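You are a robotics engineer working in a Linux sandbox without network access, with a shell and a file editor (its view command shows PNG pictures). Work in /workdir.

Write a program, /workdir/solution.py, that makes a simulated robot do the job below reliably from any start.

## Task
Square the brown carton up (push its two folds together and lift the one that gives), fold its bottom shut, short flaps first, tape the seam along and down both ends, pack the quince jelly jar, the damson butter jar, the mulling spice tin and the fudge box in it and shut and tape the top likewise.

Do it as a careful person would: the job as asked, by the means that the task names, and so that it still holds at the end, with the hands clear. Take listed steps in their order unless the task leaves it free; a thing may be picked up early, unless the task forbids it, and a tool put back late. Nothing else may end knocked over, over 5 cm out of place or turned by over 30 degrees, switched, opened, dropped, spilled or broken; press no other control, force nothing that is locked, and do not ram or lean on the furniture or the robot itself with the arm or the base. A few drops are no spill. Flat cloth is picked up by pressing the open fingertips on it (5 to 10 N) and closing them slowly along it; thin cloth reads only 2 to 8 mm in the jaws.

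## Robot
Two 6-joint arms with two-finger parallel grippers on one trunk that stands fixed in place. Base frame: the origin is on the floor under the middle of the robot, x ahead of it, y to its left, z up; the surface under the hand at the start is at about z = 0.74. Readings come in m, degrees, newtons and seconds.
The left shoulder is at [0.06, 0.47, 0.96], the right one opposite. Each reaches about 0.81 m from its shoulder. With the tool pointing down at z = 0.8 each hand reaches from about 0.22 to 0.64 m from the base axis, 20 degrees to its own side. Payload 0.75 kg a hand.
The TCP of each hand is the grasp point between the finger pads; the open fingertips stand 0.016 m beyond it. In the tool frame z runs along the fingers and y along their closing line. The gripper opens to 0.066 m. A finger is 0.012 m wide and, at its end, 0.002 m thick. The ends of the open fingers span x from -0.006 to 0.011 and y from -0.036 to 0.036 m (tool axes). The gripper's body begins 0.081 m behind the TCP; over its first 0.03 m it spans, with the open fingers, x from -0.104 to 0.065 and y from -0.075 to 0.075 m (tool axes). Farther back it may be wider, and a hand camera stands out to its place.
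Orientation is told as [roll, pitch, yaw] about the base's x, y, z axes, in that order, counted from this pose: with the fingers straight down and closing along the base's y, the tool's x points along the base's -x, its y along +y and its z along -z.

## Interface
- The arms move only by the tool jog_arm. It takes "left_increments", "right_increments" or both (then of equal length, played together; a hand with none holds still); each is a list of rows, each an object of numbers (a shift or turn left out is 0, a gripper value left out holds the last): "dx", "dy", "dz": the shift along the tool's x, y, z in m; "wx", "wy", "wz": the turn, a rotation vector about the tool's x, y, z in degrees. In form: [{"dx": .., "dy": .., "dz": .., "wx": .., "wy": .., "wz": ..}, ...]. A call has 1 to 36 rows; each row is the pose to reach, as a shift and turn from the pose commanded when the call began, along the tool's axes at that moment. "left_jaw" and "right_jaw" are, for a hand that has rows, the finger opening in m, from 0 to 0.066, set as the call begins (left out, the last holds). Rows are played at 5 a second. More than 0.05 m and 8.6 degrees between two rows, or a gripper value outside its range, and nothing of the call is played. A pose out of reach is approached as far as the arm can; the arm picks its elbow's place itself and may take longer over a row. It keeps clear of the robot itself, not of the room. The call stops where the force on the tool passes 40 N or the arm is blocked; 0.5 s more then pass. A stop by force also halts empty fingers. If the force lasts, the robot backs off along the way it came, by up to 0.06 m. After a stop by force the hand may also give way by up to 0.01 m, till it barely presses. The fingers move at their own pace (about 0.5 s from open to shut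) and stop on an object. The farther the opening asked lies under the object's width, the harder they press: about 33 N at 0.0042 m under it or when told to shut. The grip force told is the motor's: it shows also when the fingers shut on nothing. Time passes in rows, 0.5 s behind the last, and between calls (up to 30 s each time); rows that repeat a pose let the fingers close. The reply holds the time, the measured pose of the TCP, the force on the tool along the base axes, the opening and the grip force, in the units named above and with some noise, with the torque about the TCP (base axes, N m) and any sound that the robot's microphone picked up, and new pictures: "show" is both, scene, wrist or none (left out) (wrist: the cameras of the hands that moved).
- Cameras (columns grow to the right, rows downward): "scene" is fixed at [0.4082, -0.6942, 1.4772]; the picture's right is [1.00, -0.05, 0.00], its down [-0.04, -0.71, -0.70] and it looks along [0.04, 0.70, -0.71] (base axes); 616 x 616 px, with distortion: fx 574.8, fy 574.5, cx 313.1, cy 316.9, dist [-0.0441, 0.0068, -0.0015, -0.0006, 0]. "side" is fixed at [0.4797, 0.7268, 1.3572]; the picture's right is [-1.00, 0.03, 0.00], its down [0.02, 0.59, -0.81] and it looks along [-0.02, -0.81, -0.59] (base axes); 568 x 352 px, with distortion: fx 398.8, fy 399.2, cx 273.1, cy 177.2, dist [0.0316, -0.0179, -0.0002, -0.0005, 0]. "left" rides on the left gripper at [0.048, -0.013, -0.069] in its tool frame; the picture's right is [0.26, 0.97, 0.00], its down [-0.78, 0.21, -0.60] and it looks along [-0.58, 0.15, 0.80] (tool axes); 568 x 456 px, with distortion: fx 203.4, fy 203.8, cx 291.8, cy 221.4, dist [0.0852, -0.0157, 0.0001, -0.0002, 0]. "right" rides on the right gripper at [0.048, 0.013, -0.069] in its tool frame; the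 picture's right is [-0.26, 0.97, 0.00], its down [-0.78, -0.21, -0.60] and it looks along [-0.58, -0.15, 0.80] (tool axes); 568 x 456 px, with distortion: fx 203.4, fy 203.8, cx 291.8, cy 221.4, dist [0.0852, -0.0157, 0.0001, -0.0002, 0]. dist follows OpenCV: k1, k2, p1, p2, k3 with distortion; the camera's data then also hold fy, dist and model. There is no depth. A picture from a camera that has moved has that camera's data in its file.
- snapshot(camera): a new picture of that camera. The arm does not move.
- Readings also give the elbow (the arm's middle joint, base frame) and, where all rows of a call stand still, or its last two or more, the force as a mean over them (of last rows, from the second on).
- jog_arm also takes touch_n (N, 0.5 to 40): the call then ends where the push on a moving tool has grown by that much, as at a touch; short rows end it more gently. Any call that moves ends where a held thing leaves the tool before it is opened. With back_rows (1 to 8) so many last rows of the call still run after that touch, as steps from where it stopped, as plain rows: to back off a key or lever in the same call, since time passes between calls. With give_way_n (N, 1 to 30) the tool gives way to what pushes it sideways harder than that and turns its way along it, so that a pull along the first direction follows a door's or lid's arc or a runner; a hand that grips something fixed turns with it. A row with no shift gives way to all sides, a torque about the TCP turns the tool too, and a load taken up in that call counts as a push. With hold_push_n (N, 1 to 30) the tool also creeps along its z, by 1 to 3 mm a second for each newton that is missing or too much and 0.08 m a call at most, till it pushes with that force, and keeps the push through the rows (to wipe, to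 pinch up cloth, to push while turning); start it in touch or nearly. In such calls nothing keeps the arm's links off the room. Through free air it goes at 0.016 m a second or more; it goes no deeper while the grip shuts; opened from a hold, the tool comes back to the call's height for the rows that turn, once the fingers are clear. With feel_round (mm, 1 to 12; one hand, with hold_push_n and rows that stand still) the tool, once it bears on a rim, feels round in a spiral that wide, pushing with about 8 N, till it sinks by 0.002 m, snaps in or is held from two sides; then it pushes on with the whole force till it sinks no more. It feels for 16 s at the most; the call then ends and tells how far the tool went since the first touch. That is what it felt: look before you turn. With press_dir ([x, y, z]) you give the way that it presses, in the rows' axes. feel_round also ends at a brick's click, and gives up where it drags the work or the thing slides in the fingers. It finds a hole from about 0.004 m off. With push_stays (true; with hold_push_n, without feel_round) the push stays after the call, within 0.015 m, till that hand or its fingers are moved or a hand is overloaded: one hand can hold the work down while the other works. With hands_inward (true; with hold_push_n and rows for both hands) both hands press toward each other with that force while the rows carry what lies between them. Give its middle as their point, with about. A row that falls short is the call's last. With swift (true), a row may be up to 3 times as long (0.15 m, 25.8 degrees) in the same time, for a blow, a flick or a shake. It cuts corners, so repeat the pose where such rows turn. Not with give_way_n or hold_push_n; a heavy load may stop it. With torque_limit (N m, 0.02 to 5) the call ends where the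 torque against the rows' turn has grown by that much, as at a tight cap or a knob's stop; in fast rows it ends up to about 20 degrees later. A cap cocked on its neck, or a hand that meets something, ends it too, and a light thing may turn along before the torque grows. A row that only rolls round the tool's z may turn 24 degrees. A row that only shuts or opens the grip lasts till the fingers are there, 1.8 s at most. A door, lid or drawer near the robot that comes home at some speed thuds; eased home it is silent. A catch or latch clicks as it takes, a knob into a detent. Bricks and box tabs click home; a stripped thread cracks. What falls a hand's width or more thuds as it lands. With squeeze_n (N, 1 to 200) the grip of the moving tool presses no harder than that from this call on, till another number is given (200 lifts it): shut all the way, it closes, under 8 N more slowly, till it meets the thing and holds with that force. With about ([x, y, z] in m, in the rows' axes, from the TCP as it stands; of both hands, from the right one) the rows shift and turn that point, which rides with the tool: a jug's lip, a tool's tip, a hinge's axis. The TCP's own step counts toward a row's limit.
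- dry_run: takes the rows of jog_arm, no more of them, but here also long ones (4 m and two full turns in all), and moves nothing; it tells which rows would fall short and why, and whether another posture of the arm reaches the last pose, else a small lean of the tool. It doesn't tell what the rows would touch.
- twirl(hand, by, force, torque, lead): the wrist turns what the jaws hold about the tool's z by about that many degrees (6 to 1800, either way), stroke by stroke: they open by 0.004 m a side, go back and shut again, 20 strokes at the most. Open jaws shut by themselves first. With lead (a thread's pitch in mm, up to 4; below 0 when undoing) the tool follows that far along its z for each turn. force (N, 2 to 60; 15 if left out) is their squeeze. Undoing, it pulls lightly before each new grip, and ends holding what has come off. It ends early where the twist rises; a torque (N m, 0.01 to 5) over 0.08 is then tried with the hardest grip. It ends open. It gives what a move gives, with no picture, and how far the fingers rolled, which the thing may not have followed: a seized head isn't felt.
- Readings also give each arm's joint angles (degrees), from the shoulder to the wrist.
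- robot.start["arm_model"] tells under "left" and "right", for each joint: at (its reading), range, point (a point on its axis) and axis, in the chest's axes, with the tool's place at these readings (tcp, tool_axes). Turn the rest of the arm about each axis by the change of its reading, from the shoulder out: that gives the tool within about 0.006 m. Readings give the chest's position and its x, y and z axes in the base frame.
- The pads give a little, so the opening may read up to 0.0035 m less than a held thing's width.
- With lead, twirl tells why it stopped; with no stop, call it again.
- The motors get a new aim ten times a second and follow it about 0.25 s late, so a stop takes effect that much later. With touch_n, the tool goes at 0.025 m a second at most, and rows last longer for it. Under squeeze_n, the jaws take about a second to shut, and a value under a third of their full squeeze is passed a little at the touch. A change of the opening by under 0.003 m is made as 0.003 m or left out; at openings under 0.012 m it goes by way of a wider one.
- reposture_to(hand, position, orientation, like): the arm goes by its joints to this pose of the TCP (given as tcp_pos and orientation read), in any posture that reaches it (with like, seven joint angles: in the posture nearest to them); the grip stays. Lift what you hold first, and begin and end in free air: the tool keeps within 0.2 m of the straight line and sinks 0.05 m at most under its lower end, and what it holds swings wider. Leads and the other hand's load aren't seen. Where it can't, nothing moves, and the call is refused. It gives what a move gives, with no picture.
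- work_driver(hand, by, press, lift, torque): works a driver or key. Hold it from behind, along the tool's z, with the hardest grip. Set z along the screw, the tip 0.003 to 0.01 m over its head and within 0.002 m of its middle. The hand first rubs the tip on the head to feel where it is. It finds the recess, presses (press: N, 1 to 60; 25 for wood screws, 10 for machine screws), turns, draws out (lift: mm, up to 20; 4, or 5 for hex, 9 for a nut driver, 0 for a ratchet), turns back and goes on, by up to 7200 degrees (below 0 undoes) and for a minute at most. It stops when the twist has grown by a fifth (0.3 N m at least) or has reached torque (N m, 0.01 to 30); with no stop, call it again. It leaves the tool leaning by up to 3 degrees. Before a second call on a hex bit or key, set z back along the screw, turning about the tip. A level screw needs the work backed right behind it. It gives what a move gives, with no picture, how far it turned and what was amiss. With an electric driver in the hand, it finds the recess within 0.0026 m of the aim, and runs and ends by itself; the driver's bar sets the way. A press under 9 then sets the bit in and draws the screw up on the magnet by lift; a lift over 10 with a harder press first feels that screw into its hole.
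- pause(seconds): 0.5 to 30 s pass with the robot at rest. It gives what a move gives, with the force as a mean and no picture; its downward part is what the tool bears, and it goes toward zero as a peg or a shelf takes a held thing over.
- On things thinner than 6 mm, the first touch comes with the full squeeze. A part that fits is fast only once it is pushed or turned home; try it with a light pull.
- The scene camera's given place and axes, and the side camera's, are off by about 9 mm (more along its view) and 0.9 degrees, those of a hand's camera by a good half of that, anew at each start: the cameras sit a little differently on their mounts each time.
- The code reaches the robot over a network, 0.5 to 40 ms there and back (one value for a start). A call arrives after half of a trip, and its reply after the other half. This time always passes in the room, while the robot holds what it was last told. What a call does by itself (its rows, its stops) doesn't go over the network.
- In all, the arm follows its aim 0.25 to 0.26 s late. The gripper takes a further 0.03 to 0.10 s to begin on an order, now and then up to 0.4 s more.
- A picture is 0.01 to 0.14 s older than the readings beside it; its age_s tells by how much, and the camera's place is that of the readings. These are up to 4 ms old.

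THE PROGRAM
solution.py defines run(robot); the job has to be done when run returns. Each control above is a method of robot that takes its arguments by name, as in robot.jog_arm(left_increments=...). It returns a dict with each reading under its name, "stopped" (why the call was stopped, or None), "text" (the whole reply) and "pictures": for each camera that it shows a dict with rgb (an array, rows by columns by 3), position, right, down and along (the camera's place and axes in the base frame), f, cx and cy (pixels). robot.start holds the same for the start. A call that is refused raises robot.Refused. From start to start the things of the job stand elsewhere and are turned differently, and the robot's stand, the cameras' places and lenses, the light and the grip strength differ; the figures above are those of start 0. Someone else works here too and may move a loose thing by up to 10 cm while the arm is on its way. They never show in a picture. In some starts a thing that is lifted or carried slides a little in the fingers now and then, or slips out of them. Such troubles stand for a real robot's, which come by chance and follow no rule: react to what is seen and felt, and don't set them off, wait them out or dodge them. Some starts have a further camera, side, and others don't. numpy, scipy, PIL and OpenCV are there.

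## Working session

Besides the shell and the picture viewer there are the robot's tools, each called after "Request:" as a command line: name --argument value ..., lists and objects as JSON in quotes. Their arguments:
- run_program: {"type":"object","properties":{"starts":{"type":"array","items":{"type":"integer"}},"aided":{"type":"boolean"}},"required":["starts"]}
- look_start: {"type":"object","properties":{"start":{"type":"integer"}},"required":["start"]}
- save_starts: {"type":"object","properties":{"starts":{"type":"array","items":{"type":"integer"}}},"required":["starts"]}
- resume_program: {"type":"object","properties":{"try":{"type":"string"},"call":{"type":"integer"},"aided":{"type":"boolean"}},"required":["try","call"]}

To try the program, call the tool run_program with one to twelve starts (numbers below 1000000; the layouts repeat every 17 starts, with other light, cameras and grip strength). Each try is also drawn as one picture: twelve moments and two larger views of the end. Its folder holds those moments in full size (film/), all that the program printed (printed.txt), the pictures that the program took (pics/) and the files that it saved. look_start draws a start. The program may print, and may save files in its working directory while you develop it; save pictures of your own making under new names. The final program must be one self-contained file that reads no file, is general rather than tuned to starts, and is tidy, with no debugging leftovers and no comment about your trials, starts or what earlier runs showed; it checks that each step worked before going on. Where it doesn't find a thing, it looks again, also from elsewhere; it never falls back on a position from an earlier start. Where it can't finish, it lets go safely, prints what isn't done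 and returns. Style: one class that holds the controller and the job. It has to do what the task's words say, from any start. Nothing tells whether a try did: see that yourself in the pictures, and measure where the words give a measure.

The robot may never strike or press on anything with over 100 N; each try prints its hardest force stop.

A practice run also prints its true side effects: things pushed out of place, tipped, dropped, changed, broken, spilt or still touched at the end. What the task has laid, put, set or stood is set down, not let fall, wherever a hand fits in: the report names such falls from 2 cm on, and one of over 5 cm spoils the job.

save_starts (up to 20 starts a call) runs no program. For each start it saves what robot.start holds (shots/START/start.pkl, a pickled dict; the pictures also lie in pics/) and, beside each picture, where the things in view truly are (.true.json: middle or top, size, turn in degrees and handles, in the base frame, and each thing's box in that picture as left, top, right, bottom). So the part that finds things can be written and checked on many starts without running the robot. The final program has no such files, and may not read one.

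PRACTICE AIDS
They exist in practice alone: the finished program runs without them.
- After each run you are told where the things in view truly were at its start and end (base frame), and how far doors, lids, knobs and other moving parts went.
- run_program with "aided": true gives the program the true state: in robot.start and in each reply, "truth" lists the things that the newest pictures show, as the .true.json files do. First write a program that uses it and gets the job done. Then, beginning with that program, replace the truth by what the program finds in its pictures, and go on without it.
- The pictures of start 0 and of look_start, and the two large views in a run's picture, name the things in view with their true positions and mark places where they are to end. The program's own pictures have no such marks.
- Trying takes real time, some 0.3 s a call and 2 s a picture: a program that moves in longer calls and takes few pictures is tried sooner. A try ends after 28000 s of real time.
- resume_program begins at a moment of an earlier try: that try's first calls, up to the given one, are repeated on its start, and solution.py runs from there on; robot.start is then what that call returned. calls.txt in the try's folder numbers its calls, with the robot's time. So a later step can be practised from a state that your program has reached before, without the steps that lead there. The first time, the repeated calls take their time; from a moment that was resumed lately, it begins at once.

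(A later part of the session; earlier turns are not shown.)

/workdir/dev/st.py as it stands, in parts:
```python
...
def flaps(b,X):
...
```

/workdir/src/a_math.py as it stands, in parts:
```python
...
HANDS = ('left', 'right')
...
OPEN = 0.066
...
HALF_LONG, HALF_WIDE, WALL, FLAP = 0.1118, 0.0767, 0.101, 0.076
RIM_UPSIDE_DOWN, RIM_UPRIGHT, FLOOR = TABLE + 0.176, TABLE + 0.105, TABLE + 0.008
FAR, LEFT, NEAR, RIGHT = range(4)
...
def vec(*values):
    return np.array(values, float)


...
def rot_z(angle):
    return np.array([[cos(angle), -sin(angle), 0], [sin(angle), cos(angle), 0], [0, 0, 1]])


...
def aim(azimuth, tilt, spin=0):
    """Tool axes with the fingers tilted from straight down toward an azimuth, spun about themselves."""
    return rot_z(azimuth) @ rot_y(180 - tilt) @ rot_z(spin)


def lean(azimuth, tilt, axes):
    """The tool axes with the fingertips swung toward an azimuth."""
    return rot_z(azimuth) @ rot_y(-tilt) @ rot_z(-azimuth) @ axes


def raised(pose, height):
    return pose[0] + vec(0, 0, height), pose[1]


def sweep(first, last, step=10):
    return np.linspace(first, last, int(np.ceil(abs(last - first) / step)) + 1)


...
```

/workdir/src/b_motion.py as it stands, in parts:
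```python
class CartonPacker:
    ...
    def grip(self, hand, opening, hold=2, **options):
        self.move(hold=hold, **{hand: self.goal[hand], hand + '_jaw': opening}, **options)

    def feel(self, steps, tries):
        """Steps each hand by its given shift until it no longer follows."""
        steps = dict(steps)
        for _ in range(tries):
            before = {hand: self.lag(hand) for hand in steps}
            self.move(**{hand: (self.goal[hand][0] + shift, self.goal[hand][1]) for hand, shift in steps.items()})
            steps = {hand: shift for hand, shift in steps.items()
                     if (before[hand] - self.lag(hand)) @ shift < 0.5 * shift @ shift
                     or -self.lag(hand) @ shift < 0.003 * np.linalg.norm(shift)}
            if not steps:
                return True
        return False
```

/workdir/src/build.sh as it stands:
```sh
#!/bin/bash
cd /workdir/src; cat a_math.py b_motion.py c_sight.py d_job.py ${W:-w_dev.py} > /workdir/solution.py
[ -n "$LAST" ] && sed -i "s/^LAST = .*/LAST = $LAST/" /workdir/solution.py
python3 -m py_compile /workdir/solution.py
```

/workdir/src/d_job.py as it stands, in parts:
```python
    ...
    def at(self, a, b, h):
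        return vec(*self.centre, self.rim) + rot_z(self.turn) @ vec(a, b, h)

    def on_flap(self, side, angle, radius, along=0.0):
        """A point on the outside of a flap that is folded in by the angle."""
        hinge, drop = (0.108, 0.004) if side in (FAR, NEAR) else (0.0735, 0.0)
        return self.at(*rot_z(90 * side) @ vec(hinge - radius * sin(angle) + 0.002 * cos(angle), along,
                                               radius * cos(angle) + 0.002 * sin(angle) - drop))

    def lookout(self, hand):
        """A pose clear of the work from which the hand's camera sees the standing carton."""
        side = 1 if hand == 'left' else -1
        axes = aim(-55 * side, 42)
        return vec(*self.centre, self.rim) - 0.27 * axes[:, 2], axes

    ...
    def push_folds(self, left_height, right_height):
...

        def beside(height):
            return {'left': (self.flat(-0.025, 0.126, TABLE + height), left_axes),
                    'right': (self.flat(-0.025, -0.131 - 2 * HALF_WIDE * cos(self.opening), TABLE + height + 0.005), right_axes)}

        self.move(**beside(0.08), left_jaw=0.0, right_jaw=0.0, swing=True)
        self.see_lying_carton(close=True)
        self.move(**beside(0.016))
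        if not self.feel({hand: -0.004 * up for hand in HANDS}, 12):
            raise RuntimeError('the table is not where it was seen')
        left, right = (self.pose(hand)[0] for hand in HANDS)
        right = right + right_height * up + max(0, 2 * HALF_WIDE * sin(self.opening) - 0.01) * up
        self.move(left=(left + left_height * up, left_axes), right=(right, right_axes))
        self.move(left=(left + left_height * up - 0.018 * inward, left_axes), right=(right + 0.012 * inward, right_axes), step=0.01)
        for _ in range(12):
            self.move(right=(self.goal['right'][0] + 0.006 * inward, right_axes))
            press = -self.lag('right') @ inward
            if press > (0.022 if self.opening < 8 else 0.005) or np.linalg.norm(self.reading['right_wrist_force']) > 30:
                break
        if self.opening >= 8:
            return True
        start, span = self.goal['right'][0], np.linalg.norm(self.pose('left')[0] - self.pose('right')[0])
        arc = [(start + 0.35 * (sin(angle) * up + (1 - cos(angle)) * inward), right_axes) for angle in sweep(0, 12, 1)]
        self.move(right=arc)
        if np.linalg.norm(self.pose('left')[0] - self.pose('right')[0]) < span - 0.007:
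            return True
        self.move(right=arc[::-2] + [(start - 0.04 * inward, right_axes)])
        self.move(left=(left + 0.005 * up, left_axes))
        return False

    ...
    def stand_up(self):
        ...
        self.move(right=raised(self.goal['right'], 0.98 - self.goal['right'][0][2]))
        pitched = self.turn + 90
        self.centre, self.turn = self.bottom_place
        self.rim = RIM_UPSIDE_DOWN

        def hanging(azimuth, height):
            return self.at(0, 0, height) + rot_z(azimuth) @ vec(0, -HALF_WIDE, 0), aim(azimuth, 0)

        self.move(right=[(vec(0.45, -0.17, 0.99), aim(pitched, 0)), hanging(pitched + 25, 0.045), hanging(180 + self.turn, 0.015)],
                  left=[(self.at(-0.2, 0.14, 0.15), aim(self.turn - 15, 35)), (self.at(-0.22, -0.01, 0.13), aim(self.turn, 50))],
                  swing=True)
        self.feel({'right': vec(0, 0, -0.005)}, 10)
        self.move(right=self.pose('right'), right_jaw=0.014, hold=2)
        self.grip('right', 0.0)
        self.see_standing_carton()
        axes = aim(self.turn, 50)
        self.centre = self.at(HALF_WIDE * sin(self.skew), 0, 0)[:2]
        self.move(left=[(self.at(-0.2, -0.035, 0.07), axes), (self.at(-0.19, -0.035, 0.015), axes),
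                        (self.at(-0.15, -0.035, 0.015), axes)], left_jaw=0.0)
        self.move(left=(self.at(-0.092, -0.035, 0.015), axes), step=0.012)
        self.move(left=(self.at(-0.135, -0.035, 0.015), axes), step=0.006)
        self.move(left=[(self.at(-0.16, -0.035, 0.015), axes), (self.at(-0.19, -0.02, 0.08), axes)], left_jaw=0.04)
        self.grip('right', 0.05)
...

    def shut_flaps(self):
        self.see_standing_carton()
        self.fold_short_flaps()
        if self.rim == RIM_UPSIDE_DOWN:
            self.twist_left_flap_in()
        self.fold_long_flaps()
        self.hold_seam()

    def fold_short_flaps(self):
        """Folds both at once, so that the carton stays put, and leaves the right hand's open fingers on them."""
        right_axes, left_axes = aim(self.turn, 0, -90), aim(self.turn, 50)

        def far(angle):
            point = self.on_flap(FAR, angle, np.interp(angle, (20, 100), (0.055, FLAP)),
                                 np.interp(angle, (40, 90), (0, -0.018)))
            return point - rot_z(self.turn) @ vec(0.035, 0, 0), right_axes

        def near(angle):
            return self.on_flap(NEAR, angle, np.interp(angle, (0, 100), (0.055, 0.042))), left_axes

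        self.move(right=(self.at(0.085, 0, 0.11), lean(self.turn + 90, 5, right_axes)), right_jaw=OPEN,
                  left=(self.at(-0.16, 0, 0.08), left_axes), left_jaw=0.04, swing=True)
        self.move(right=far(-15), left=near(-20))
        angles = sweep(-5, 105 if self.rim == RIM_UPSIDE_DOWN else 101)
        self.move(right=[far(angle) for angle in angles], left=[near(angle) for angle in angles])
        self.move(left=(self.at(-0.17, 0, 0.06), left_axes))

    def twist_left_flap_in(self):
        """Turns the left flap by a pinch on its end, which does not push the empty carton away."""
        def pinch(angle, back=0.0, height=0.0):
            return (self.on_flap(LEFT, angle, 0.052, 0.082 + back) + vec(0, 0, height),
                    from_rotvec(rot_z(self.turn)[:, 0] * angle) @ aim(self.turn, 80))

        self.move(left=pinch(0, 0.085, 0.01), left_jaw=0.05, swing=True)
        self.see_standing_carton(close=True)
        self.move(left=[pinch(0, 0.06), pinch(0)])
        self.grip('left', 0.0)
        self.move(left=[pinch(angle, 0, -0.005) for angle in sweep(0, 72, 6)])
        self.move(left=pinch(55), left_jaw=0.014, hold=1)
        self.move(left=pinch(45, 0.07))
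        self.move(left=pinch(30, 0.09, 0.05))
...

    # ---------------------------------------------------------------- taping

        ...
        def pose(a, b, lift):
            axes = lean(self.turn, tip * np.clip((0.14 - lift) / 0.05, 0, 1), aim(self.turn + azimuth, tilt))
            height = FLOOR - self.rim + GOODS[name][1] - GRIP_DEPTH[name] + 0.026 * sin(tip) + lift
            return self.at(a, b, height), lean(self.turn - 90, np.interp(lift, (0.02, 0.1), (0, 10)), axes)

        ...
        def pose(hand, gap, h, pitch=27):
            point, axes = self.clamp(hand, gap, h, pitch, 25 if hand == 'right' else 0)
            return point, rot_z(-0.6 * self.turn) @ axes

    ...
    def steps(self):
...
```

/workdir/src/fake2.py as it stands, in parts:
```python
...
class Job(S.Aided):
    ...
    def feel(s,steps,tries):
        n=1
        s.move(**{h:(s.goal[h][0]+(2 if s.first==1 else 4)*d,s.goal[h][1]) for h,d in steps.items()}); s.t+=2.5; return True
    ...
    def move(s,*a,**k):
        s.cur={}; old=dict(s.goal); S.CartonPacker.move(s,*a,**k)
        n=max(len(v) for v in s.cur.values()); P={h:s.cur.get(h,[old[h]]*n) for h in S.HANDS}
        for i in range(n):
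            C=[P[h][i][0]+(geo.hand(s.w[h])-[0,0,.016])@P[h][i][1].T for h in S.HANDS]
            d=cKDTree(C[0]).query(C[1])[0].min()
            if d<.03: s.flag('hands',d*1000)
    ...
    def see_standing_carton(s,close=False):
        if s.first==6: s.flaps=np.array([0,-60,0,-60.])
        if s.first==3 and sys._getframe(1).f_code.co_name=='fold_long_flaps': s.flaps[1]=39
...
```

```bash
cd /workdir/runs; grep -E "centre_carton:33[2-9]|push_folds|square" 041_start2/out.txt | cut -c1-150 | head -26; for k in 11 16; do grep -A70 "=== 2" 041_start$k/out.txt | grep -v -E "stand_up:4(2|3[0-9])" | cut -c1-165 | sed 's/ S(/(/; s/fold_//; s/_flaps//'| head -42; echo; done
```

```text
=== 1 square the carton up call=12 t=6.2 W=30
[20] centre_carton:333 t=18.4 C(433,-162,742) y-96 t0 th2 |r e=[ 1 -1 -3] F=[ 1  1 -7] w=66
[25] push_folds:358 t=20.9 C(433,-162,742) y-96 t0 th2 |l e=[-1  1  3] F=[-4  5  4] w=0 |r e=[-1 -2 -2] F=[ 2 -1  6] w=0
[30] push_folds:360 t=22.2 C(433,-162,742) y-96 t0 th2 |l e=[-2  1  1] F=[-12  12   6] w=0 |r e=[ 2 -1  2] F=[1 0 5] w=0
[31] push_folds:361 t=23.0 C(433,-162,742) y-96 t0 th2 |l e=[-1  0  2] F=[-11  12   6] w=0 |r e=[ 1 -1  0] F=[1 0 5] w=0
[32] push_folds:361 t=23.7 C(433,-162,742) y-96 t0 th2 |l e=[ 0 -1  2] F=[-12  13   6] w=0 |r e=[ 0 -1  0] F=[-3  0  6] w=0
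[33] push_folds:361 t=24.5 C(433,-162,742) y-96 t0 th2 |l e=[ 1 -2  5] F=[-5  4  6] w=0 |r e=[0 0 1] F=[-3  0  6] w=0
[34] push_folds:361 t=25.2 C(433,-162,742) y-96 t0 th2 |r e=[-1  0  1] F=[-8  1  6] w=0
[35] push_folds:361 t=26.0 C(433,-162,742) y-96 t0 th2 |r e=[ 0 -1  2] F=[-12   0  14] w=0
[36] push_folds:361 t=26.8 C(433,-162,742) y-96 t0 th2 |r e=[ 0 -1  6] F=[-17  -2  28] w=0
[37] push_folds:365 t=27.7 C(433,-162,742) y-96 t0 th2 |l e=[ 0  1 -2] F=[-8  7 -2] w=0 |r e=[0 0 0] F=[ 4 -2 -9] w=0
[38] push_folds:366 t=28.7 C(433,-162,742) y-96 t0 th2 |l e=[0 2 2] F=[-14  16   5] w=0 |r e=[ 2 -1 -1] F=[ 8 -4 -7] w=0
[39] push_folds:368 t=29.4 C(433,-162,742) y-96 t0 th2 |r e=[1 0 0] F=[ 9 -3 -8] w=0
[40] push_folds:368 t=30.1 C(434,-159,742) y-97 t0 th2 |r e=[ 1 -1  0] F=[10 -4 -9] w=0
[41] push_folds:368 t=30.9 C(436,-154,742) y-97 t0 th2 |r e=[ 1 -2  0] F=[ 9 -3 -8] w=0
[42] push_folds:368 t=31.6 C(438,-149,742) y-98 t0 th2 |r e=[ 2 -1 -1] F=[ 9 -3 -8] w=0
[43] push_folds:368 t=32.4 C(439,-144,742) y-99 t0 th2 |r e=[ 1 -2  0] F=[ 9 -4 -8] w=0
[44] push_folds:368 t=33.1 C(441,-138,742) y-100 t0 th2 |r e=[ 1 -2 -1] F=[10 -2 -8] w=0
[45] push_folds:368 t=33.8 C(443,-132,742) y-100 t0 th2 |r e=[ 1 -1  0] F=[ 9 -3 -7] w=0
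[46] push_folds:368 t=34.6 C(445,-127,742) y-101 t0 th2 |r e=[-1 -1  0] F=[ 3 -2 -6] w=0
[47] push_folds:368 t=35.3 C(447,-121,742) y-101 t0 th2 |r e=[-1  0  0] F=[ 2 -1 -6] w=0
[48] push_folds:368 t=36.1 C(449,-115,742) y-102 t0 th2 |r e=[0 0 0] F=[-2 -2 -2] w=0
[49] push_folds:368 t=36.9 C(450,-109,742) y-102 t0 th2 |r e=[ 2 -1  2] F=[-6 -2 -1] w=0
[50] push_folds:368 t=37.6 C(452,-104,742) y-102 t0 th2 |r e=[ 4 -1  2] F=[-6 -2  3] w=0
[51] push_folds:376 t=40.8 C(452,-103,742) y-102 t0 th2 |r e=[ 1 -1 -2] F=[ -1  -2 -11] w=0
[52] push_folds:379 t=43.1 C(452,-103,742) y-102 t0 th2 |r e=[3 2 2] F=[2 1 3] w=0
=== 2 stand it bottom up call=58 t=53.2 W=252
[71] stand_up:440 t=71.7(359,-98,866) A-23 t90 sk24 F0 L-7 N-0 R0 |r e=[0 1 3] F=[ 1  2 -4] w=14
[72] stand_up:441 t=73.0(358,-100,866) A-23 t89 sk24 F0 L-3 N-0 R0 |r e=[0 1 4] F=[-5 -7 -2] w=3
   see(358,-100,866) A-23 t89 sk24 F0 L-3 N-0 R0 
[77] stand_up:445 t=75.0(363,-104,866) A-22 t89 sk21 F0 L-3 N0 R0 |l e=[-2  2  0] F=[-3 17  0] w=0
[78] stand_up:447 t=76.6(402,-122,866) A-22 t89 sk-12 F0 L-3 N0 R0 |l e=[-5  0  0] F=[-5 19  0] w=0
[79] stand_up:448 t=78.7(401,-122,867) A-22 t88 sk-12 F0 L-3 N0 R0 |l e=[ 0  0 -4] F=[  2 -20  -3] w=0
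[80] stand_up:449 t=80.0(400,-121,867) A-22 t88 sk-11 F0 L-3 N0 R0 |l e=[-1  0 -4] F=[  0 -18  -1] w=40
[81] stand_up:450 t=81.6(402,-120,866) A-18 t90 sk-1 F0 L-7 N0 R0 |r e=[0 2 7] F=[-6 -9 -8] w=50
[82] stand_up:452 t=84.9(403,-122,866) A-18 t90 sk0 F0 L-7 N0 R0 |r e=[ 0  1 -1] F=[12 13  5] w=50
=== 3 fold the bottom shut call=82 t=84.9 W=377
   see(403,-122,866) A-18 t90 sk0 F0 L-7 N0 R0 
[87] short:476 t=86.8(403,-122,866) A-18 t90 sk0 F0 L-7 N0 R0 |l e=[-2  1  0] F=[-2 18 -3] w=40 |r e=[-1 -1  0] F=[-22 -15 -13] w=66
[88] short:478 t=87.9(403,-122,866) A-18 t90 sk0 F0 L-7 N0 R0 |l e=[-1  0  0] F=[-4 19 -1] w=40 |r e=[0 0 2] F=[5 3 6] w=66
[89] short:480 t=90.9(406,-130,866) A-19 t90 sk2 F95 L-7 N108 R0 |l e=[ 2 -2 11] F=[ 1 -6  9] w=40 |r e=[0 1 3] F=[2 4 8] w=66
[90] short:481 t=92.4(406,-130,866) A-19 t90 sk2 F95 L-7 N103 R0 |l e=[-1  0 -3] F=[  2 -20  -1] w=40
[91] twist_left_flap_in:489 t=93.9(406,-130,866) A-19 t90 sk2 F95 L-7 N103 R0 |l e=[-1 -1 -4] F=[  0 -14  -7] w=50
   see(406,-130,866) A-19 t90 sk2 F95 L-7 N103 R0 
[96] twist_left_flap_in:491 t=95.6(406,-130,866) A-19 t90 sk2 F95 L-7 N104 R0 |l e=[-1  1 -1] F=[-3 13  3] w=50
[97] twist_left_flap_in:492 t=97.1(408,-127,866) A-20 t90 sk1 F95 L-4 N104 R-2 |l e=[-1 -3 -1] F=[-3 12  2] w=3
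[98] twist_left_flap_in:493 t=100.2(407,-127,866) A-20 t90 sk1 F95 L68 N104 R-2 |l e=[-1 -1  8] F=[-1 16  6] w=3
[99] twist_left_flap_in:494 t=101.6(408,-128,866) A-20 t90 sk1 F95 L45 N104 R-2 |l e=[0 0 1] F=[  2 -17  -5] w=14
[100] twist_left_flap_in:495 t=102.7(406,-128,866) A-18 t90 sk1 F95 L31 N104 R-2 |l e=[ 0  0 -4] F=[  1 -16  -7] w=14
[101] twist_left_flap_in:496 t=103.8(406,-128,866) A-18 t90 sk1 F95 L31 N104 R-2 |l e=[ 0  0 -3] F=[  0 -17  -4] w=14
   see(406,-128,866) A-18 t90 sk1 F95 L31 N104 R-2 
[106] long:509 t=108.5(406,-128,866) A-18 t90 sk1 F95 L31 N105 R-2 |l e=[0 0 0] F=[ 2 -1  6] w=30
[107] long:516 t=110.0(410,-132,866) A-18 t90 sk1 F85 L29 N83 R-2 |r e=[-1 -1 -2] F=[-2 -1 -8] w=66
[108] long:518 t=113.0(416,-166,866) A-8 t90 sk1 F85 L29 N83 R-1 |l e=[0 0 1] F=[-10  11   3] w=30 |r e=[1 0 0] F=[3 1 6] w=30
   see(416,-166,866) A-8 t90 sk1 F85 L29 N83 R-1 
[113] long:523 t=116.9(440,-146,866) A8 t90 sk0 F88 L26 N88 R69 |r e=[14 -3 25] F=[ 7 -4 18] w=29
[114] long:525 t=118.3(436,-149,866) A8 t90 sk1 F85 L26 N87 R41 |l e=[ 0  1 -4] F=[ 0  0 -8] w=30 |r e=[-1  0 -2] F=[-1  1 -8] w=30
[114] hold_seam:529 t=118.3(436,-149,866) A8 t90 sk1 F85 L26 N87 R41 |l e=[ 0  1 -4] F=[ 0  0 -8] w=30 |r e=[-1  0 -2] F=[-1  1 -8] w=30
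=== FAILED ^^^^^^^^^^^^^^^^^^^^^^^^^^^^^^^^^^^^^^^^^^^^^^^
  File "solution.py", line 870, in move
    try: super().move(*a, **k)
         ~~~~~~~~~~~~^^^^^^^^^
  File "solution.py", line 233, in move
    paths, planned, count = self.plan(targets, step, hold, swing)
                            ~~~~~~~~~^^^^^^^^^^^^^^^^^^^^^^^^^^^^
  File "solution.py", line 222, in plan
    paths = {hand: draw(hand, poses if isinstance(poses, list) else [poses], step) for hand, poses in targets.items()}
                   ~~~~^^^^^^^^^^^^^^^^^^^^^^^^^^^^^^^^^^^^^^^^^^^^^^^^^^^^^^^^^^^

=== 2 stand it bottom up call=60 t=53.6 W=265
[72] stand_up:440 t=72.0(397,-113,866) A-25 t90 sk12 F0 L1 N-0 R0 |r e=[0 1 6] F=[-5 -5 -7] w=14
[73] stand_up:441 t=73.4(397,-116,866) A-23 t89 sk12 F0 L0 N-0 R0 |r e=[0 1 8] F=[-6 -8 -2] w=2
   see(398,-116,866) A-23 t89 sk12 F0 L0 N-0 R0 
[78] stand_up:445 t=75.3(398,-116,867) A-23 t89 sk12 F0 L-0 N-0 R0 |l e=[1 0 3] F=[-2 16  1] w=0
[79] stand_up:447 t=76.9(427,-128,867) A-23 t89 sk-12 F0 L-0 N0 R0 |l e=[-4 -1  2] F=[-5 18  0] w=0
[80] stand_up:448 t=79.0(412,-122,867) A-23 t89 sk0 F0 L-0 N0 R0 |l e=[ 0  1 -3] F=[  4 -21  -4] w=0
[81] stand_up:449 t=80.3(412,-122,867) A-23 t89 sk0 F0 L-0 N0 R0 |l e=[ 0  0 -1] F=[  2 -17  -1] w=40
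[82] stand_up:450 t=81.8(412,-120,866) A-22 t90 sk1 F0 L-0 N0 R0 |r e=[0 2 7] F=[12 14  2] w=50
[83] stand_up:452 t=85.1(412,-120,866) A-22 t90 sk1 F0 L-0 N0 R0 |r e=[ 1 -1 -3] F=[13 11  3] w=50
=== 3 fold the bottom shut call=83 t=85.1 W=391
   see(412,-120,866) A-22 t90 sk1 F0 L-0 N0 R0 
[88] short:476 t=87.2(412,-120,866) A-22 t90 sk1 F0 L-0 N0 R0 |l e=[0 0 0] F=[ 0  1 -5] w=40 |r e=[ 0 -2  2] F=[-20 -14 -11] w=66
[89] short:478 t=88.4(412,-120,866) A-22 t90 sk1 F0 L-0 N0 R0 |l e=[1 0 2] F=[-4 15  0] w=40 |r e=[1 1 2] F=[4 1 5] w=66
[90] short:480 t=91.3(401,-126,866) A-25 t90 sk1 F104 L-0 N104 R0 |l e=[ 1 -1  9] F=[ 0 -3  8] w=40 |r e=[ 3 -2  4] F=[4 1 8] w=66
[91] short:481 t=92.8(401,-126,866) A-25 t90 sk1 F105 L-0 N78 R0 |l e=[ 1  0 -3] F=[  2 -17  -2] w=40
[92] twist_left_flap_in:489 t=94.5(401,-126,866) A-25 t90 sk1 F105 L-0 N78 R0 |l e=[-1 -2 -3] F=[  1 -13  -6] w=50
   see(401,-126,866) A-25 t90 sk1 F105 L-0 N78 R0 
[97] twist_left_flap_in:491 t=95.9(401,-126,866) A-25 t90 sk1 F106 L-0 N78 R0 |l e=[-1 -1  0] F=[-4 11  4] w=50
[98] twist_left_flap_in:492 t=97.6(400,-124,866) A-27 t90 sk-1 F106 L-2 N76 R0 |l e=[-1 -3 -1] F=[-6 10  2] w=3
[99] twist_left_flap_in:493 t=100.9(393,-138,863) A-17 t89 sk3 F107 L29 N79 R-2 |l e=[-7 -8 33] F=[-4 12 18] w=14
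[100] twist_left_flap_in:494 t=102.7(393,-138,865) A-17 t90 sk3 F108 L21 N79 R-2 |l e=[-3 -1 -3] F=[ 1 -9 -6] w=14
[101] twist_left_flap_in:495 t=103.8(355,-98,866) A-12 t87 sk-1 F131 L8 N76 R-2 |l e=[ 7  1 -2] F=[  8 -19  -8] w=14
[103] twist_left_flap_in:496 t=106.2(365,-97,865) A-15 t85 sk4 F132 L7 N55 R-2 |l e=[-1  0  5] F=[  2 -13  -4] w=12
[103] twist_left_flap_in:496 t=106.2(365,-97,865) A-15 t85 sk4 F132 L7 N55 R-2 |l e=[-1  0  5] F=[  2 -13  -4] w=12
   see(365,-97,865) A-15 t85 sk4 F132 L7 N55 R-2 
[108] long:509 t=110.9(365,-96,865) A-15 t85 sk4 F131 L7 N55 R-2 |l e=[ 0  0 10] F=[1 0 5] w=30
[109] long:513 t=113.5(360,-122,865) A-4 t85 sk3 F120 L8 N55 R-2 |l e=[ 0 -2 12] F=[-6 10  3] w=30 |r e=[-2  3  7] F=[10 10  1] w=66
[110] long:516 t=115.0(359,-128,866) A-2 t90 sk2 F104 L8 N55 R-1 |r e=[-1 -2  6] F=[ 1  0 -7] w=66
[111] long:518 t=117.3(359,-130,866) A-1 t90 sk3 F104 L8 N55 R-1 |l e=[-1 -2 14] F=[-9 10  3] w=30 |r e=[-4  2  4] F=[2 1 5] w=30
   see(359,-130,866) A-1 t90 sk3 F104 L8 N55 R-1 
[116] long:523 t=120.6(382,-122,906) A11 t107 sk1 F76 L6 N55 R2 |r e=[0 0 0] F=[ 2 -2 -3] w=29 STOP stopped in row 14 (right hand): the force on the too
=== FAILED Traceback (most recent call last):
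  File "solution.py", line 900, in work
    steps[i][1]()
    ~~~~~~~~~~~^^
  File "solution.py", line 461, in shut
    self.long()
    ~~~~~~~~~~~~~~~~~~~~^^
  File "solution.py", line 523, in long
    self.move(right=[(push(RIGHT, angle, 0.025), right_axes) for angle in sweep(start, 90)]
    ~~~~~~~~~^^^^^^^^^^^^^^^^^^^^^^^^^^^^^^^^^^^^^^^^^^^^^^^^^^^^^^^^^^^^^^^^^^^^^^^^^^^^^^
```

```bash
cd /workdir/src; python3 - <<'E'
s=open('d_job.py').read()
i=s.index("    def shut_flaps(self):"); j=s.index("    # ---------------------------------------------------------------- taping")
s=s[:i]+'''    def shut_flaps(self):
        self.see_standing_carton()
        self.fold_short_flaps()
        self.fold_long_flaps()
        self.hold_seam()

    def fold_short_flaps(self):
        """Folds both at once, so that the carton stays put, and leaves the right hand's open fingers on them."""
        right_axes, left_axes = aim(self.turn, 0, -90), aim(self.turn, 50)

        def far(angle):
            point = self.on_flap(FAR, angle, np.interp(angle, (20, 100), (0.055, FLAP - 0.004)),
                                 np.interp(angle, (40, 90), (0, -0.03)))
            return point - rot_z(self.turn) @ vec(0.035, 0, 0), right_axes

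        def near(angle):
            return self.on_flap(NEAR, angle, np.interp(angle, (0, 100), (0.055, 0.042))), left_axes

        self.move(right=(self.at(0.085, 0, 0.11), lean(self.turn + 90, 5, right_axes)), right_jaw=OPEN,
                  left=(self.at(-0.16, 0, 0.08), left_axes), left_jaw=0.04, swing=True)
        self.move(right=far(-15), left=near(-20))
        angles = sweep(-5, 103)
        self.move(right=[far(angle) for angle in angles], left=[near(angle) for angle in angles])
        self.see_standing_carton(close=True)
        depth = -0.036 if self.rim == RIM_UPSIDE_DOWN else -0.028
        self.move(right=(self.at(0, -0.03, depth), lean(self.turn + 90, 12, aim(self.turn, 0, -90))))
        self.move(left=(self.at(-0.17, 0, 0.06), left_axes))

    def fold_long_flaps(self):
        """The left one goes down while the short ones are held, and holds them in turn for the right one."""
        self.see_standing_carton(close=True)
        left_axes, right_axes = aim(self.turn - 70, 55), aim(self.turn + 90, 55)

        def push(side, angle, along):
            if angle < -30:
                out = np.interp(angle, (-60, -30), (0.17, 0.105))
                return self.at(*rot_z(90 * side) @ vec(out, along, np.interp(angle, (-60, -30), (0.0, 0.03))))
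            return self.on_flap(side, angle, np.interp(angle, (-30, 30, 90), (0.05, 0.056, 0.046)), along)

        start = max(self.flaps[LEFT] - 25, -60)
        self.move(left=[(self.at(-0.19, 0.12, 0.1), aim(self.turn - 30, 50)),
                        (push(LEFT, start, 0.06) + rot_z(self.turn) @ vec(-0.015, 0.03, 0.02), left_axes)],
                  left_jaw=0.03, swing=True)
        self.move(left=[(push(LEFT, angle, 0.06), left_axes) for angle in sweep(start, 90)]
                  + [(self.at(-0.06, 0.03, -0.015), left_axes)])
        self.move(right=(self.at(0.01, -0.045, 0.11), lean(self.turn + 90, 15, aim(self.turn, 0, -90))))
        start = max(self.flaps[RIGHT] - 30, -60)
        self.move(right=[(self.at(0.03, -0.15, 0.11), aim(self.turn + 90, 35)),
                         (push(RIGHT, start, 0.04) + rot_z(self.turn) @ vec(0, -0.02, 0), right_axes)], right_jaw=0.03,
                  left=(self.at(-0.05, 0.035, -0.028), left_axes))
        self.see_standing_carton(close=True)
        self.move(right=[(push(RIGHT, angle, 0.04), right_axes) for angle in sweep(start, 90)]
                  + [(self.at(0.045, -0.032, -0.012), right_axes)])

    def hold_seam(self):
        """Presses both long flaps down with the left hand's open fingers, one on each."""
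        axes = aim(self.turn, 50)
        self.move(left=(self.at(-0.06, 0.07, 0.07), self.goal['left'][1]))
        self.move(left=(self.at(-0.13, 0.02, 0.11), axes), left_jaw=OPEN, swing=True)
        self.see_standing_carton(close=True)
        self.move(left=[(self.at(-0.025, 0.012, 0.075), axes), (self.at(-0.02, 0, 0.02), axes), (self.at(-0.02, 0, -0.035), axes)],
                  step=0.02)
        self.move(right=(self.at(0.05, -0.07, 0.07), self.goal['right'][1]))
        self.move(right=self.lookout('right'), swing=True)
        self.see_standing_carton(close=True)

'''+s[j:]
s=s.replace("""            if press > (0.022 if self.opening < 8 else 0.005) or np.linalg.norm(self.reading['right_wrist_force']) > 30:
                break
""","""            slid = (self.pose('right')[0] - right) @ inward > 0.03 + press
            if slid or press > (0.022 if self.opening < 8 else 0.005) or np.linalg.norm(self.reading['right_wrist_force']) > 30:
                break
""")
s=s.replace("""        if self.opening >= 8:
            return True
""","""        if slid:
            self.move(right=(self.goal['right'][0] - 0.03 * inward, right_axes))
            return False
        if self.opening >= 8:
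            return True
""")
s=s.replace("self.feel({hand: -0.004 * up for hand in HANDS}, 12)","self.feel({hand: -0.004 * up for hand in HANDS}, 14)")
open('d_job.py','w').write(s)
b=open('b_motion.py').read()
i=b.index("    def feel(self")
b=b[:i]+'''    def feel(self, steps, tries):
        """Steps each hand by its given shift until it no longer follows."""
        ways = {hand: shift / np.linalg.norm(shift) for hand, shift in steps.items()}
        history = {hand: [] for hand in steps}
        for _ in range(tries):
            for hand, way in list(ways.items()):
                history[hand].append((-self.lag(hand) @ way, -way @ self.reading[hand + '_wrist_force']))
                lag, force = history[hand][-1] - np.min(history[hand][-4:], axis=0)
                if lag > 0.006 or (lag > 0.0025 and force > 9 and history[hand][-1][1] > 14):
                    del ways[hand]
            if not ways:
                return True
            self.move(**{hand: (self.goal[hand][0] + steps[hand], self.goal[hand][1]) for hand in ways})
        return False
'''
open('b_motion.py','w').write(b)
E
LAST=4 bash build.sh; python3 fake2.py 11 16 2 | grep -v "^4"; cd ../runs;  grep -E "stand_up:439" 041_start1[136]/out.txt | sed 's/.*t=//' | cut -c1-120
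```

```text
11 ok 170; 16 ok 185; 2 ok 185; 
2 stand_up 429 right platform : 11:20 16:18 2:20
2 stand_up 430 right platform : 11:20 16:16 2:20
2 stand_up 431 right platform : 16:20
3 fold_long_flaps 505 hands : 11:18 16:18 2:18
3 fold_long_flaps 507 hands : 11:19 16:19 2:19
3 fold_long_flaps 509 right fast joint : 11:-16 16:-16 2:-15
3 fold_short_flaps 484 hands : 11:22 16:22 2:22
3 fold_short_flaps 487 hands : 11:13 16:13 2:13
3 fold_short_flaps 488 hands : 11:26 16:26 2:26
69.8 S(362,-100,872) A-23 t88 sk25 F-0 L-4 N0 R0 |r e=[-1  2  2] F=[20 23  6] w=2
70.5 S(362,-100,872) A-23 t89 sk25 F-0 L-3 N0 R0 |r e=[-1  2  7] F=[17 22  8] w=2
69.3 S(376,-115,892) A-25 t91 sk11 F-0 L-1 N0 R1 |r e=[ 0  0 -1] F=[18 21  3] w=2
70.0 S(375,-114,887) A-25 t91 sk11 F-0 L-1 N0 R1 |r e=[ 0  1 -1] F=[17 21  3] w=2
70.8 S(374,-114,884) A-25 t91 sk11 F-0 L-1 N0 R1 |r e=[-1  1  1] F=[18 22  5] w=2
71.6 S(374,-114,883) A-25 t91 sk11 F-0 L-1 N0 R1 |r e=[-1  1  5] F=[17 20  6] w=2
70.9 S(385,-112,892) A-23 t89 sk13 F-0 L1 N0 R0 |r e=[ 1  1 11] F=[7 8 2] w=3
```

```bash
cd /workdir/src; python3 - <<'E'
s=open('d_job.py').read()
s=s.replace("hanging(pitched + 25, 0.045), hanging(180 + self.turn, 0.015)]","hanging(pitched + 25, 0.05), hanging(180 + self.turn, 0.028)]")
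s=s.replace("""        self.feel({'right': vec(0, 0, -0.005)}, 10)
        self.move(right=self.pose('right'), right_jaw=0.014, hold=2)
        self.grip('right', 0.0)
""","""        self.move(right=hanging(180 + self.turn, -0.003), step=0.006, squeeze_n=6)
        self.feel({'right': vec(0, 0, -0.005)}, 10)
        self.move(right=raised(self.pose('right'), -0.004), squeeze_n=200)
""")
s=s.replace("""        self.move(right=(self.at(0, -0.03, depth), lean(self.turn + 90, 12, aim(self.turn, 0, -90))))
        self.move(left=(self.at(-0.17, 0, 0.06), left_axes))
""","""        self.move(right=(self.at(0, -0.03, depth), lean(self.turn + 90, 12, aim(self.turn, 0, -90))),
                  left=(self.on_flap(NEAR, 105, 0.032, -0.01), left_axes))
        self.move(left=(self.at(-0.17, 0.02, 0.06), left_axes))
""")
open('d_job.py','w').write(s)
E
LAST=4 bash build.sh; python3 fake2.py 11 16 2 | grep -v "^4"; cat > /workdir/dev/lg.sh <<'E'
#!/bin/bash
# lg.sh run-glob step [pattern]: the log from that step on
for d in /workdir/runs/$1; do echo "# $(basename $d)"; sed -n "/^=== $2 /,\$p" $d/out.txt | grep -E "${3:-.}" | grep -v -E '^ +(\^|~|self\.|File|try|steps|paths|return|raise)' | sed -E 's/ S\(/(/; s/fold_//; s/_flaps//; s/ t=[0-9.]+//; s/\[ +/[/g; s/  +/ /g; s/-0 /0 /g' | cut -c1-${W:-190}; done
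E
chmod +x /workdir/dev/lg.sh
```

```text
11 ok 171; 16 ok 185; 2 ok 186; 
2 stand_up 429 right platform : 11:20 16:18 2:20
2 stand_up 430 right platform : 11:20 16:16 2:20
2 stand_up 431 right platform : 16:20
3 fold_long_flaps 506 hands : 11:18 16:18 2:18
3 fold_long_flaps 508 hands : 11:19 16:19 2:19
3 fold_long_flaps 510 right fast joint : 11:-16 16:-16 2:-15
3 fold_short_flaps 484 hands : 11:22 16:22 2:22
3 fold_short_flaps 487 hands : 11:23 16:23 2:23
```

Request:
run_program --starts '[2,16,11]' --aided true

```text
start 2: the program ran to its end; ended at 114 s after 116 calls; force stops 1, the hardest at 40 N; side effects: gift carton back is still touched; gift carton front bottom is still touched; picture: runs/042_start2/film.png
truly, at the start (base frame, m): brown carton middle [0.47, -0.19, 0.742], turned -90.0 degrees; quince jelly jar middle [0.487, 0.152, 0.784], turned 154.0 degrees; brown carton inside top [0.425, -0.19, 0.818], turned -90.0 degrees; damson butter jar middle [0.41, 0.199, 0.784], turned 154.0 degrees; mulling spice tin middle [0.54, 0.237, 0.773], turned 140.0 degrees; fudge box middle [0.463, 0.284, 0.766], turned 151.0 degrees; preserves board middle [0.475, 0.218, 0.744], turned 148.0 degrees; brown carton left bottom flap middle [0.385, -0.155, 0.748], turned to 0.0 degrees (shut 90.0, open 0.0); brown carton front bottom flap middle [0.381, -0.19, 0.742], turned to 0.0 degrees (shut 90.0, open 0.0); brown carton left wall middle [0.47, -0.155, 0.748], turned to 2.0 degrees (shut 90.0, open 0.0); brown carton back bottom flap middle [0.381, -0.34, 0.751], turned to 0.0 degrees (shut 90.0, open 0.0); brown carton right bottom flap middle [0.385, -0.375, 0.744], turned to -0.0 degrees (shut 90.0, open 0.0); brown carton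 back wall middle [0.47, -0.34, 0.751], turned to 178.0 degrees (shut 90.0, open 0.0); brown carton left top flap middle [0.555, -0.155, 0.748], turned to 0.0 degrees (shut 90.0, open 0.0); brown carton front top flap middle [0.559, -0.19, 0.742], turned to 0.0 degrees (shut 90.0, open 0.0); brown carton right wall middle [0.47, -0.375, 0.744], turned to 2.0 degrees (shut 90.0, open 0.0)
truly, at the end (base frame, m): brown carton middle [0.412, -0.244, 0.866], turned 22.0 degrees; quince jelly jar middle [0.487, 0.152, 0.784], turned 154.0 degrees; damson butter jar middle [0.41, 0.199, 0.784], turned 154.0 degrees; mulling spice tin middle [0.54, 0.237, 0.773], turned 140.0 degrees; fudge box middle [0.463, 0.284, 0.766], turned 151.0 degrees; brown carton front bottom flap middle [0.41, -0.24, 0.955], turned to 5.7 degrees (shut 90.0, open 0.0); brown carton back wall middle [0.354, -0.101, 0.866], turned to 89.5 degrees (shut 90.0, open 0.0); brown carton back bottom flap middle [0.354, -0.102, 0.955], turned to 1.3 degrees (shut 90.0, open 0.0); brown carton right bottom flap middle [0.454, -0.145, 0.927], turned to 69.2 degrees (shut 90.0, open 0.0); brown carton back top flap middle [0.354, -0.103, 0.778], turned to 1.8 degrees (shut 90.0, open 0.0); brown carton left bottom flap middle [0.308, -0.202, 0.934], turned to 57.4 degrees (shut 90.0, open 0.0); brown carton left wall middle [0.279, -0.214, 0.866], turned to 90.5 degrees (shut 90.0, open 0.0); brown carton left top flap middle [0.279, -0.214, 0.782], turned to -0.0 degrees (shut 90.0, open 0.0); brown carton front top flap middle [0.412, -0.244, 0.778], turned to 0.2 degrees (shut 90.0, open 0.0); preserves board middle [0.475, 0.218, 0.744], turned 148.0 degrees; carton leaflet middle [0.793, -0.142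, 0.873], turned -73.0 degrees
truly, parts that move: brown carton left bottom flap turns from 90 (shut) to 0 (open) degrees: 0 at the start, 0 to 106.3 on the way, 57.4 at the end; brown carton front bottom flap turns from 90 (shut) to 0 (open) degrees: 0 at the start, -14.7 to 5.8 on the way, 5.7 at the end; brown carton left wall turns from 90 (shut) to 0 (open) degrees: 2 at the start, 2 to 135 on the way, 90.5 at the end; brown carton back bottom flap turns from 90 (shut) to 0 (open) degrees: 0 at the start, -4.2 to 1.5 on the way, 1.3 at the end; brown carton right bottom flap turns from 90 (shut) to 0 (open) degrees: -0 at the start, -0 to 115 on the way, 69.2 at the end; brown carton back wall turns from 90 (shut) to 0 (open) degrees: 178 at the start, 45 to 178 on the way, 89.5 at the end; brown carton left top flap turns from 90 (shut) to 0 (open) degrees: 0 at the start, 0 to 0 on the way, -0 at the end; brown carton front top flap turns from 90 (shut) to 0 (open) degrees: 0 at the start, 0 to 7.9 on the way, 0.2 at the end

start 16: the program ran to its end; ended at 111 s after 115 calls; force stops 1, the hardest at 40 N; side effects: gift carton is still touched; gift carton back is still touched; picture: runs/042_start16/film.png
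truly, at the start (base frame, m): brown carton middle [0.37, -0.19, 0.742], turned -90.0 degrees; quince jelly jar middle [0.45, 0.175, 0.784], turned -84.0 degrees; brown carton inside top [0.325, -0.19, 0.818], turned -90.0 degrees; damson butter jar middle [0.45, 0.085, 0.784], turned -84.0 degrees; mulling spice tin middle [0.35, 0.175, 0.773], turned -98.0 degrees; fudge box middle [0.35, 0.085, 0.766], turned -87.0 degrees; preserves board middle [0.4, 0.13, 0.744], turned -90.0 degrees; brown carton left bottom flap middle [0.285, -0.155, 0.748], turned to 0.0 degrees (shut 90.0, open 0.0); brown carton left wall middle [0.37, -0.155, 0.748], turned to 2.0 degrees (shut 90.0, open 0.0); brown carton front bottom flap middle [0.281, -0.19, 0.742], turned to 0.0 degrees (shut 90.0, open 0.0); brown carton left top flap middle [0.455, -0.155, 0.748], turned to 0.0 degrees (shut 90.0, open 0.0); brown carton back bottom flap middle [0.281, -0.34, 0.751], turned to 0.0 degrees (shut 90.0, open 0.0); brown carton back wall middle [0.37, -0.34, 0.751], turned to 178.0 degrees (shut 90.0, open 0.0); brown carton front top flap middle [0.459, -0.19, 0.742], turned to 0.0 degrees (shut 90.0, open 0.0); brown carton right bottom flap middle [0.285, -0.375, 0.744], turned to -0.0 degrees (shut 90.0, open 0.0); brown carton right wall middle [0.37, -0.375, 0.744], turned to 2.0 degrees (shut 90.0, open 0.0)
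truly, at the end (base frame, m): brown carton middle [0.4, -0.237, 0.915], turned 6.0 degrees; quince jelly jar middle [0.45, 0.175, 0.784], turned -84.0 degrees; brown carton inside top [0.391, -0.149, 0.925], turned 6.0 degrees; damson butter jar middle [0.45, 0.085, 0.784], turned -84.0 degrees; mulling spice tin middle [0.35, 0.175, 0.773], turned -98.0 degrees; fudge box middle [0.35, 0.085, 0.766], turned -87.0 degrees; brown carton back wall middle [0.378, -0.097, 0.853], turned to 87.1 degrees (shut 90.0, open 0.0); brown carton back bottom flap middle [0.374, -0.061, 0.934], turned to -1.5 degrees (shut 90.0, open 0.0); brown carton front bottom flap middle [0.396, -0.202, 0.997], turned to -1.3 degrees (shut 90.0, open 0.0); brown carton right bottom flap middle [0.462, -0.137, 0.939], turned to 70.2 degrees (shut 90.0, open 0.0); brown carton left bottom flap middle [0.307, -0.147, 0.944], turned to 58.6 degrees (shut 90.0, open 0.0); brown carton back top flap middle [0.382, -0.136, 0.774], turned to 5.8 degrees (shut 90.0, open 0.0); brown carton front top flap middle [0.403, -0.271, 0.833], turned to 1.1 degrees (shut 90.0, open 0.0); brown carton left wall middle [0.278, -0.178, 0.884], turned to 92.9 degrees (shut 90.0, open 0.0); brown carton right wall middle [0.5, -0.156, 0.884], turned to 92.9 degrees (shut 90.0, open 0.0); brown carton right top flap middle [0.503, -0.19, 0.806], turned to 1.3 degrees (shut 90.0, open 0.0)
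truly, parts that move: brown carton left bottom flap turns from 90 (shut) to 0 (open) degrees: 0 at the start, 0 to 109.6 on the way, 58.6 at the end; brown carton left wall turns from 90 (shut) to 0 (open) degrees: 2 at the start, 2 to 135 on the way, 92.9 at the end; brown carton front bottom flap turns from 90 (shut) to 0 (open) degrees: 0 at the start, -14 to 0 on the way, -1.3 at the end; brown carton left top flap turns from 90 (shut) to 0 (open) degrees: 0 at the start, -1.4 to 0 on the way, -1.4 at the end; brown carton back bottom flap turns from 90 (shut) to 0 (open) degrees: 0 at the start, -4.4 to 1.5 on the way, -1.5 at the end; brown carton back wall turns from 90 (shut) to 0 (open) degrees: 178 at the start, 45 to 178 on the way, 87.1 at the end; brown carton front top flap turns from 90 (shut) to 0 (open) degrees: 0 at the start, 0 to 7 on the way, 1.1 at the end; brown carton right bottom flap turns from 90 (shut) to 0 (open) degrees: -0 at the start, -0 to 118.9 on the way, 70.2 at the end

start 11: the program ran to its end; ended at 111 s after 113 calls; force stops 1, the hardest at 40 N; side effects: gift carton front bottom is still touched; gift carton back bottom is still touched; picture: runs/042_start11/film.png
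truly, at the start (base frame, m): brown carton middle [0.42, -0.04, 0.742], turned -90.0 degrees; quince jelly jar middle [0.421, 0.304, 0.784], turned 176.0 degrees; brown carton inside top [0.375, -0.04, 0.818], turned -90.0 degrees; damson butter jar middle [0.333, 0.32, 0.784], turned 176.0 degrees; mulling spice tin middle [0.439, 0.402, 0.773], turned 162.0 degrees; fudge box middle [0.351, 0.418, 0.766], turned 173.0 degrees; brown carton left bottom flap middle [0.335, -0.005, 0.748], turned to 0.0 degrees (shut 90.0, open 0.0); brown carton front bottom flap middle [0.331, -0.04, 0.742], turned to 0.0 degrees (shut 90.0, open 0.0); brown carton left wall middle [0.42, -0.005, 0.748], turned to 2.0 degrees (shut 90.0, open 0.0); preserves board middle [0.386, 0.361, 0.744], turned 170.0 degrees; brown carton back bottom flap middle [0.331, -0.19, 0.751], turned to 0.0 degrees (shut 90.0, open 0.0); brown carton left top flap middle [0.505, -0.005, 0.748], turned to 0.0 degrees (shut 90.0, open 0.0); brown carton back wall middle [0.42, -0.19, 0.751], turned to 178.0 degrees (shut 90.0, open 0.0); brown carton front top flap middle [0.509, -0.04, 0.742], turned to 0.0 degrees (shut 90.0, open 0.0); brown carton right bottom flap middle [0.335, -0.225, 0.744], turned to -0.0 degrees (shut 90.0, open 0.0); brown carton right wall middle [0.42, -0.225, 0.744], turned to 2.0 degrees (shut 90.0, open 0.0)
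truly, at the end (base frame, m): brown carton middle [0.438, -0.249, 0.908], turned 20.0 degrees; quince jelly jar middle [0.421, 0.304, 0.784], turned 176.0 degrees; damson butter jar middle [0.333, 0.32, 0.784], turned 176.0 degrees; mulling spice tin middle [0.439, 0.402, 0.773], turned 162.0 degrees; fudge box middle [0.351, 0.418, 0.766], turned 173.0 degrees; brown carton front bottom flap middle [0.427, -0.219, 0.991], turned to -1.7 degrees (shut 90.0, open 0.0); brown carton back bottom flap middle [0.368, -0.085, 0.934], turned to -4.3 degrees (shut 90.0, open 0.0); brown carton back wall middle [0.38, -0.118, 0.852], turned to 86.8 degrees (shut 90.0, open 0.0); brown carton right bottom flap middle [0.474, -0.137, 0.938], turned to 67.4 degrees (shut 90.0, open 0.0); brown carton left bottom flap middle [0.326, -0.186, 0.941], turned to 59.6 degrees (shut 90.0, open 0.0); brown carton back top flap middle [0.393, -0.154, 0.773], turned to 10.8 degrees (shut 90.0, open 0.0); brown carton right wall middle [0.514, -0.144, 0.88], turned to 93.2 degrees (shut 90.0, open 0.0); brown carton front top flap middle [0.449, -0.278, 0.825], turned to 1.3 degrees (shut 90.0, open 0.0); brown carton left wall middle [0.304, -0.222, 0.88], turned to 93.2 degrees (shut 90.0, open 0.0); brown carton right top flap middle [0.523, -0.174, 0.801], turned to 2.9 degrees (shut 90.0, open 0.0); brown carton left top flap middle [0.314, -0.252, 0.801], turned to -1.8 degrees (shut 90.0, open 0.0)
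truly, parts that move: brown carton left bottom flap turns from 90 (shut) to 0 (open) degrees: 0 at the start, 0 to 113.3 on the way, 59.6 at the end; brown carton front bottom flap turns from 90 (shut) to 0 (open) degrees: 0 at the start, -14.8 to 0 on the way, -1.7 at the end; brown carton left wall turns from 90 (shut) to 0 (open) degrees: 2 at the start, 2 to 135 on the way, 93.2 at the end; brown carton back bottom flap turns from 90 (shut) to 0 (open) degrees: 0 at the start, -10.3 to 1.1 on the way, -4.3 at the end; brown carton left top flap turns from 90 (shut) to 0 (open) degrees: 0 at the start, -1.8 to 0 on the way, -1.8 at the end; brown carton back wall turns from 90 (shut) to 0 (open) degrees: 178 at the start, 45 to 178 on the way, 86.8 at the end; brown carton front top flap turns from 90 (shut) to 0 (open) degrees: 0 at the start, 0 to 8.3 on the way, 1.3 at the end; brown carton right bottom flap turns from 90 (shut) to 0 (open) degrees: -0 at the start, -0 to 112.5 on the way, 67.4 at the end
```

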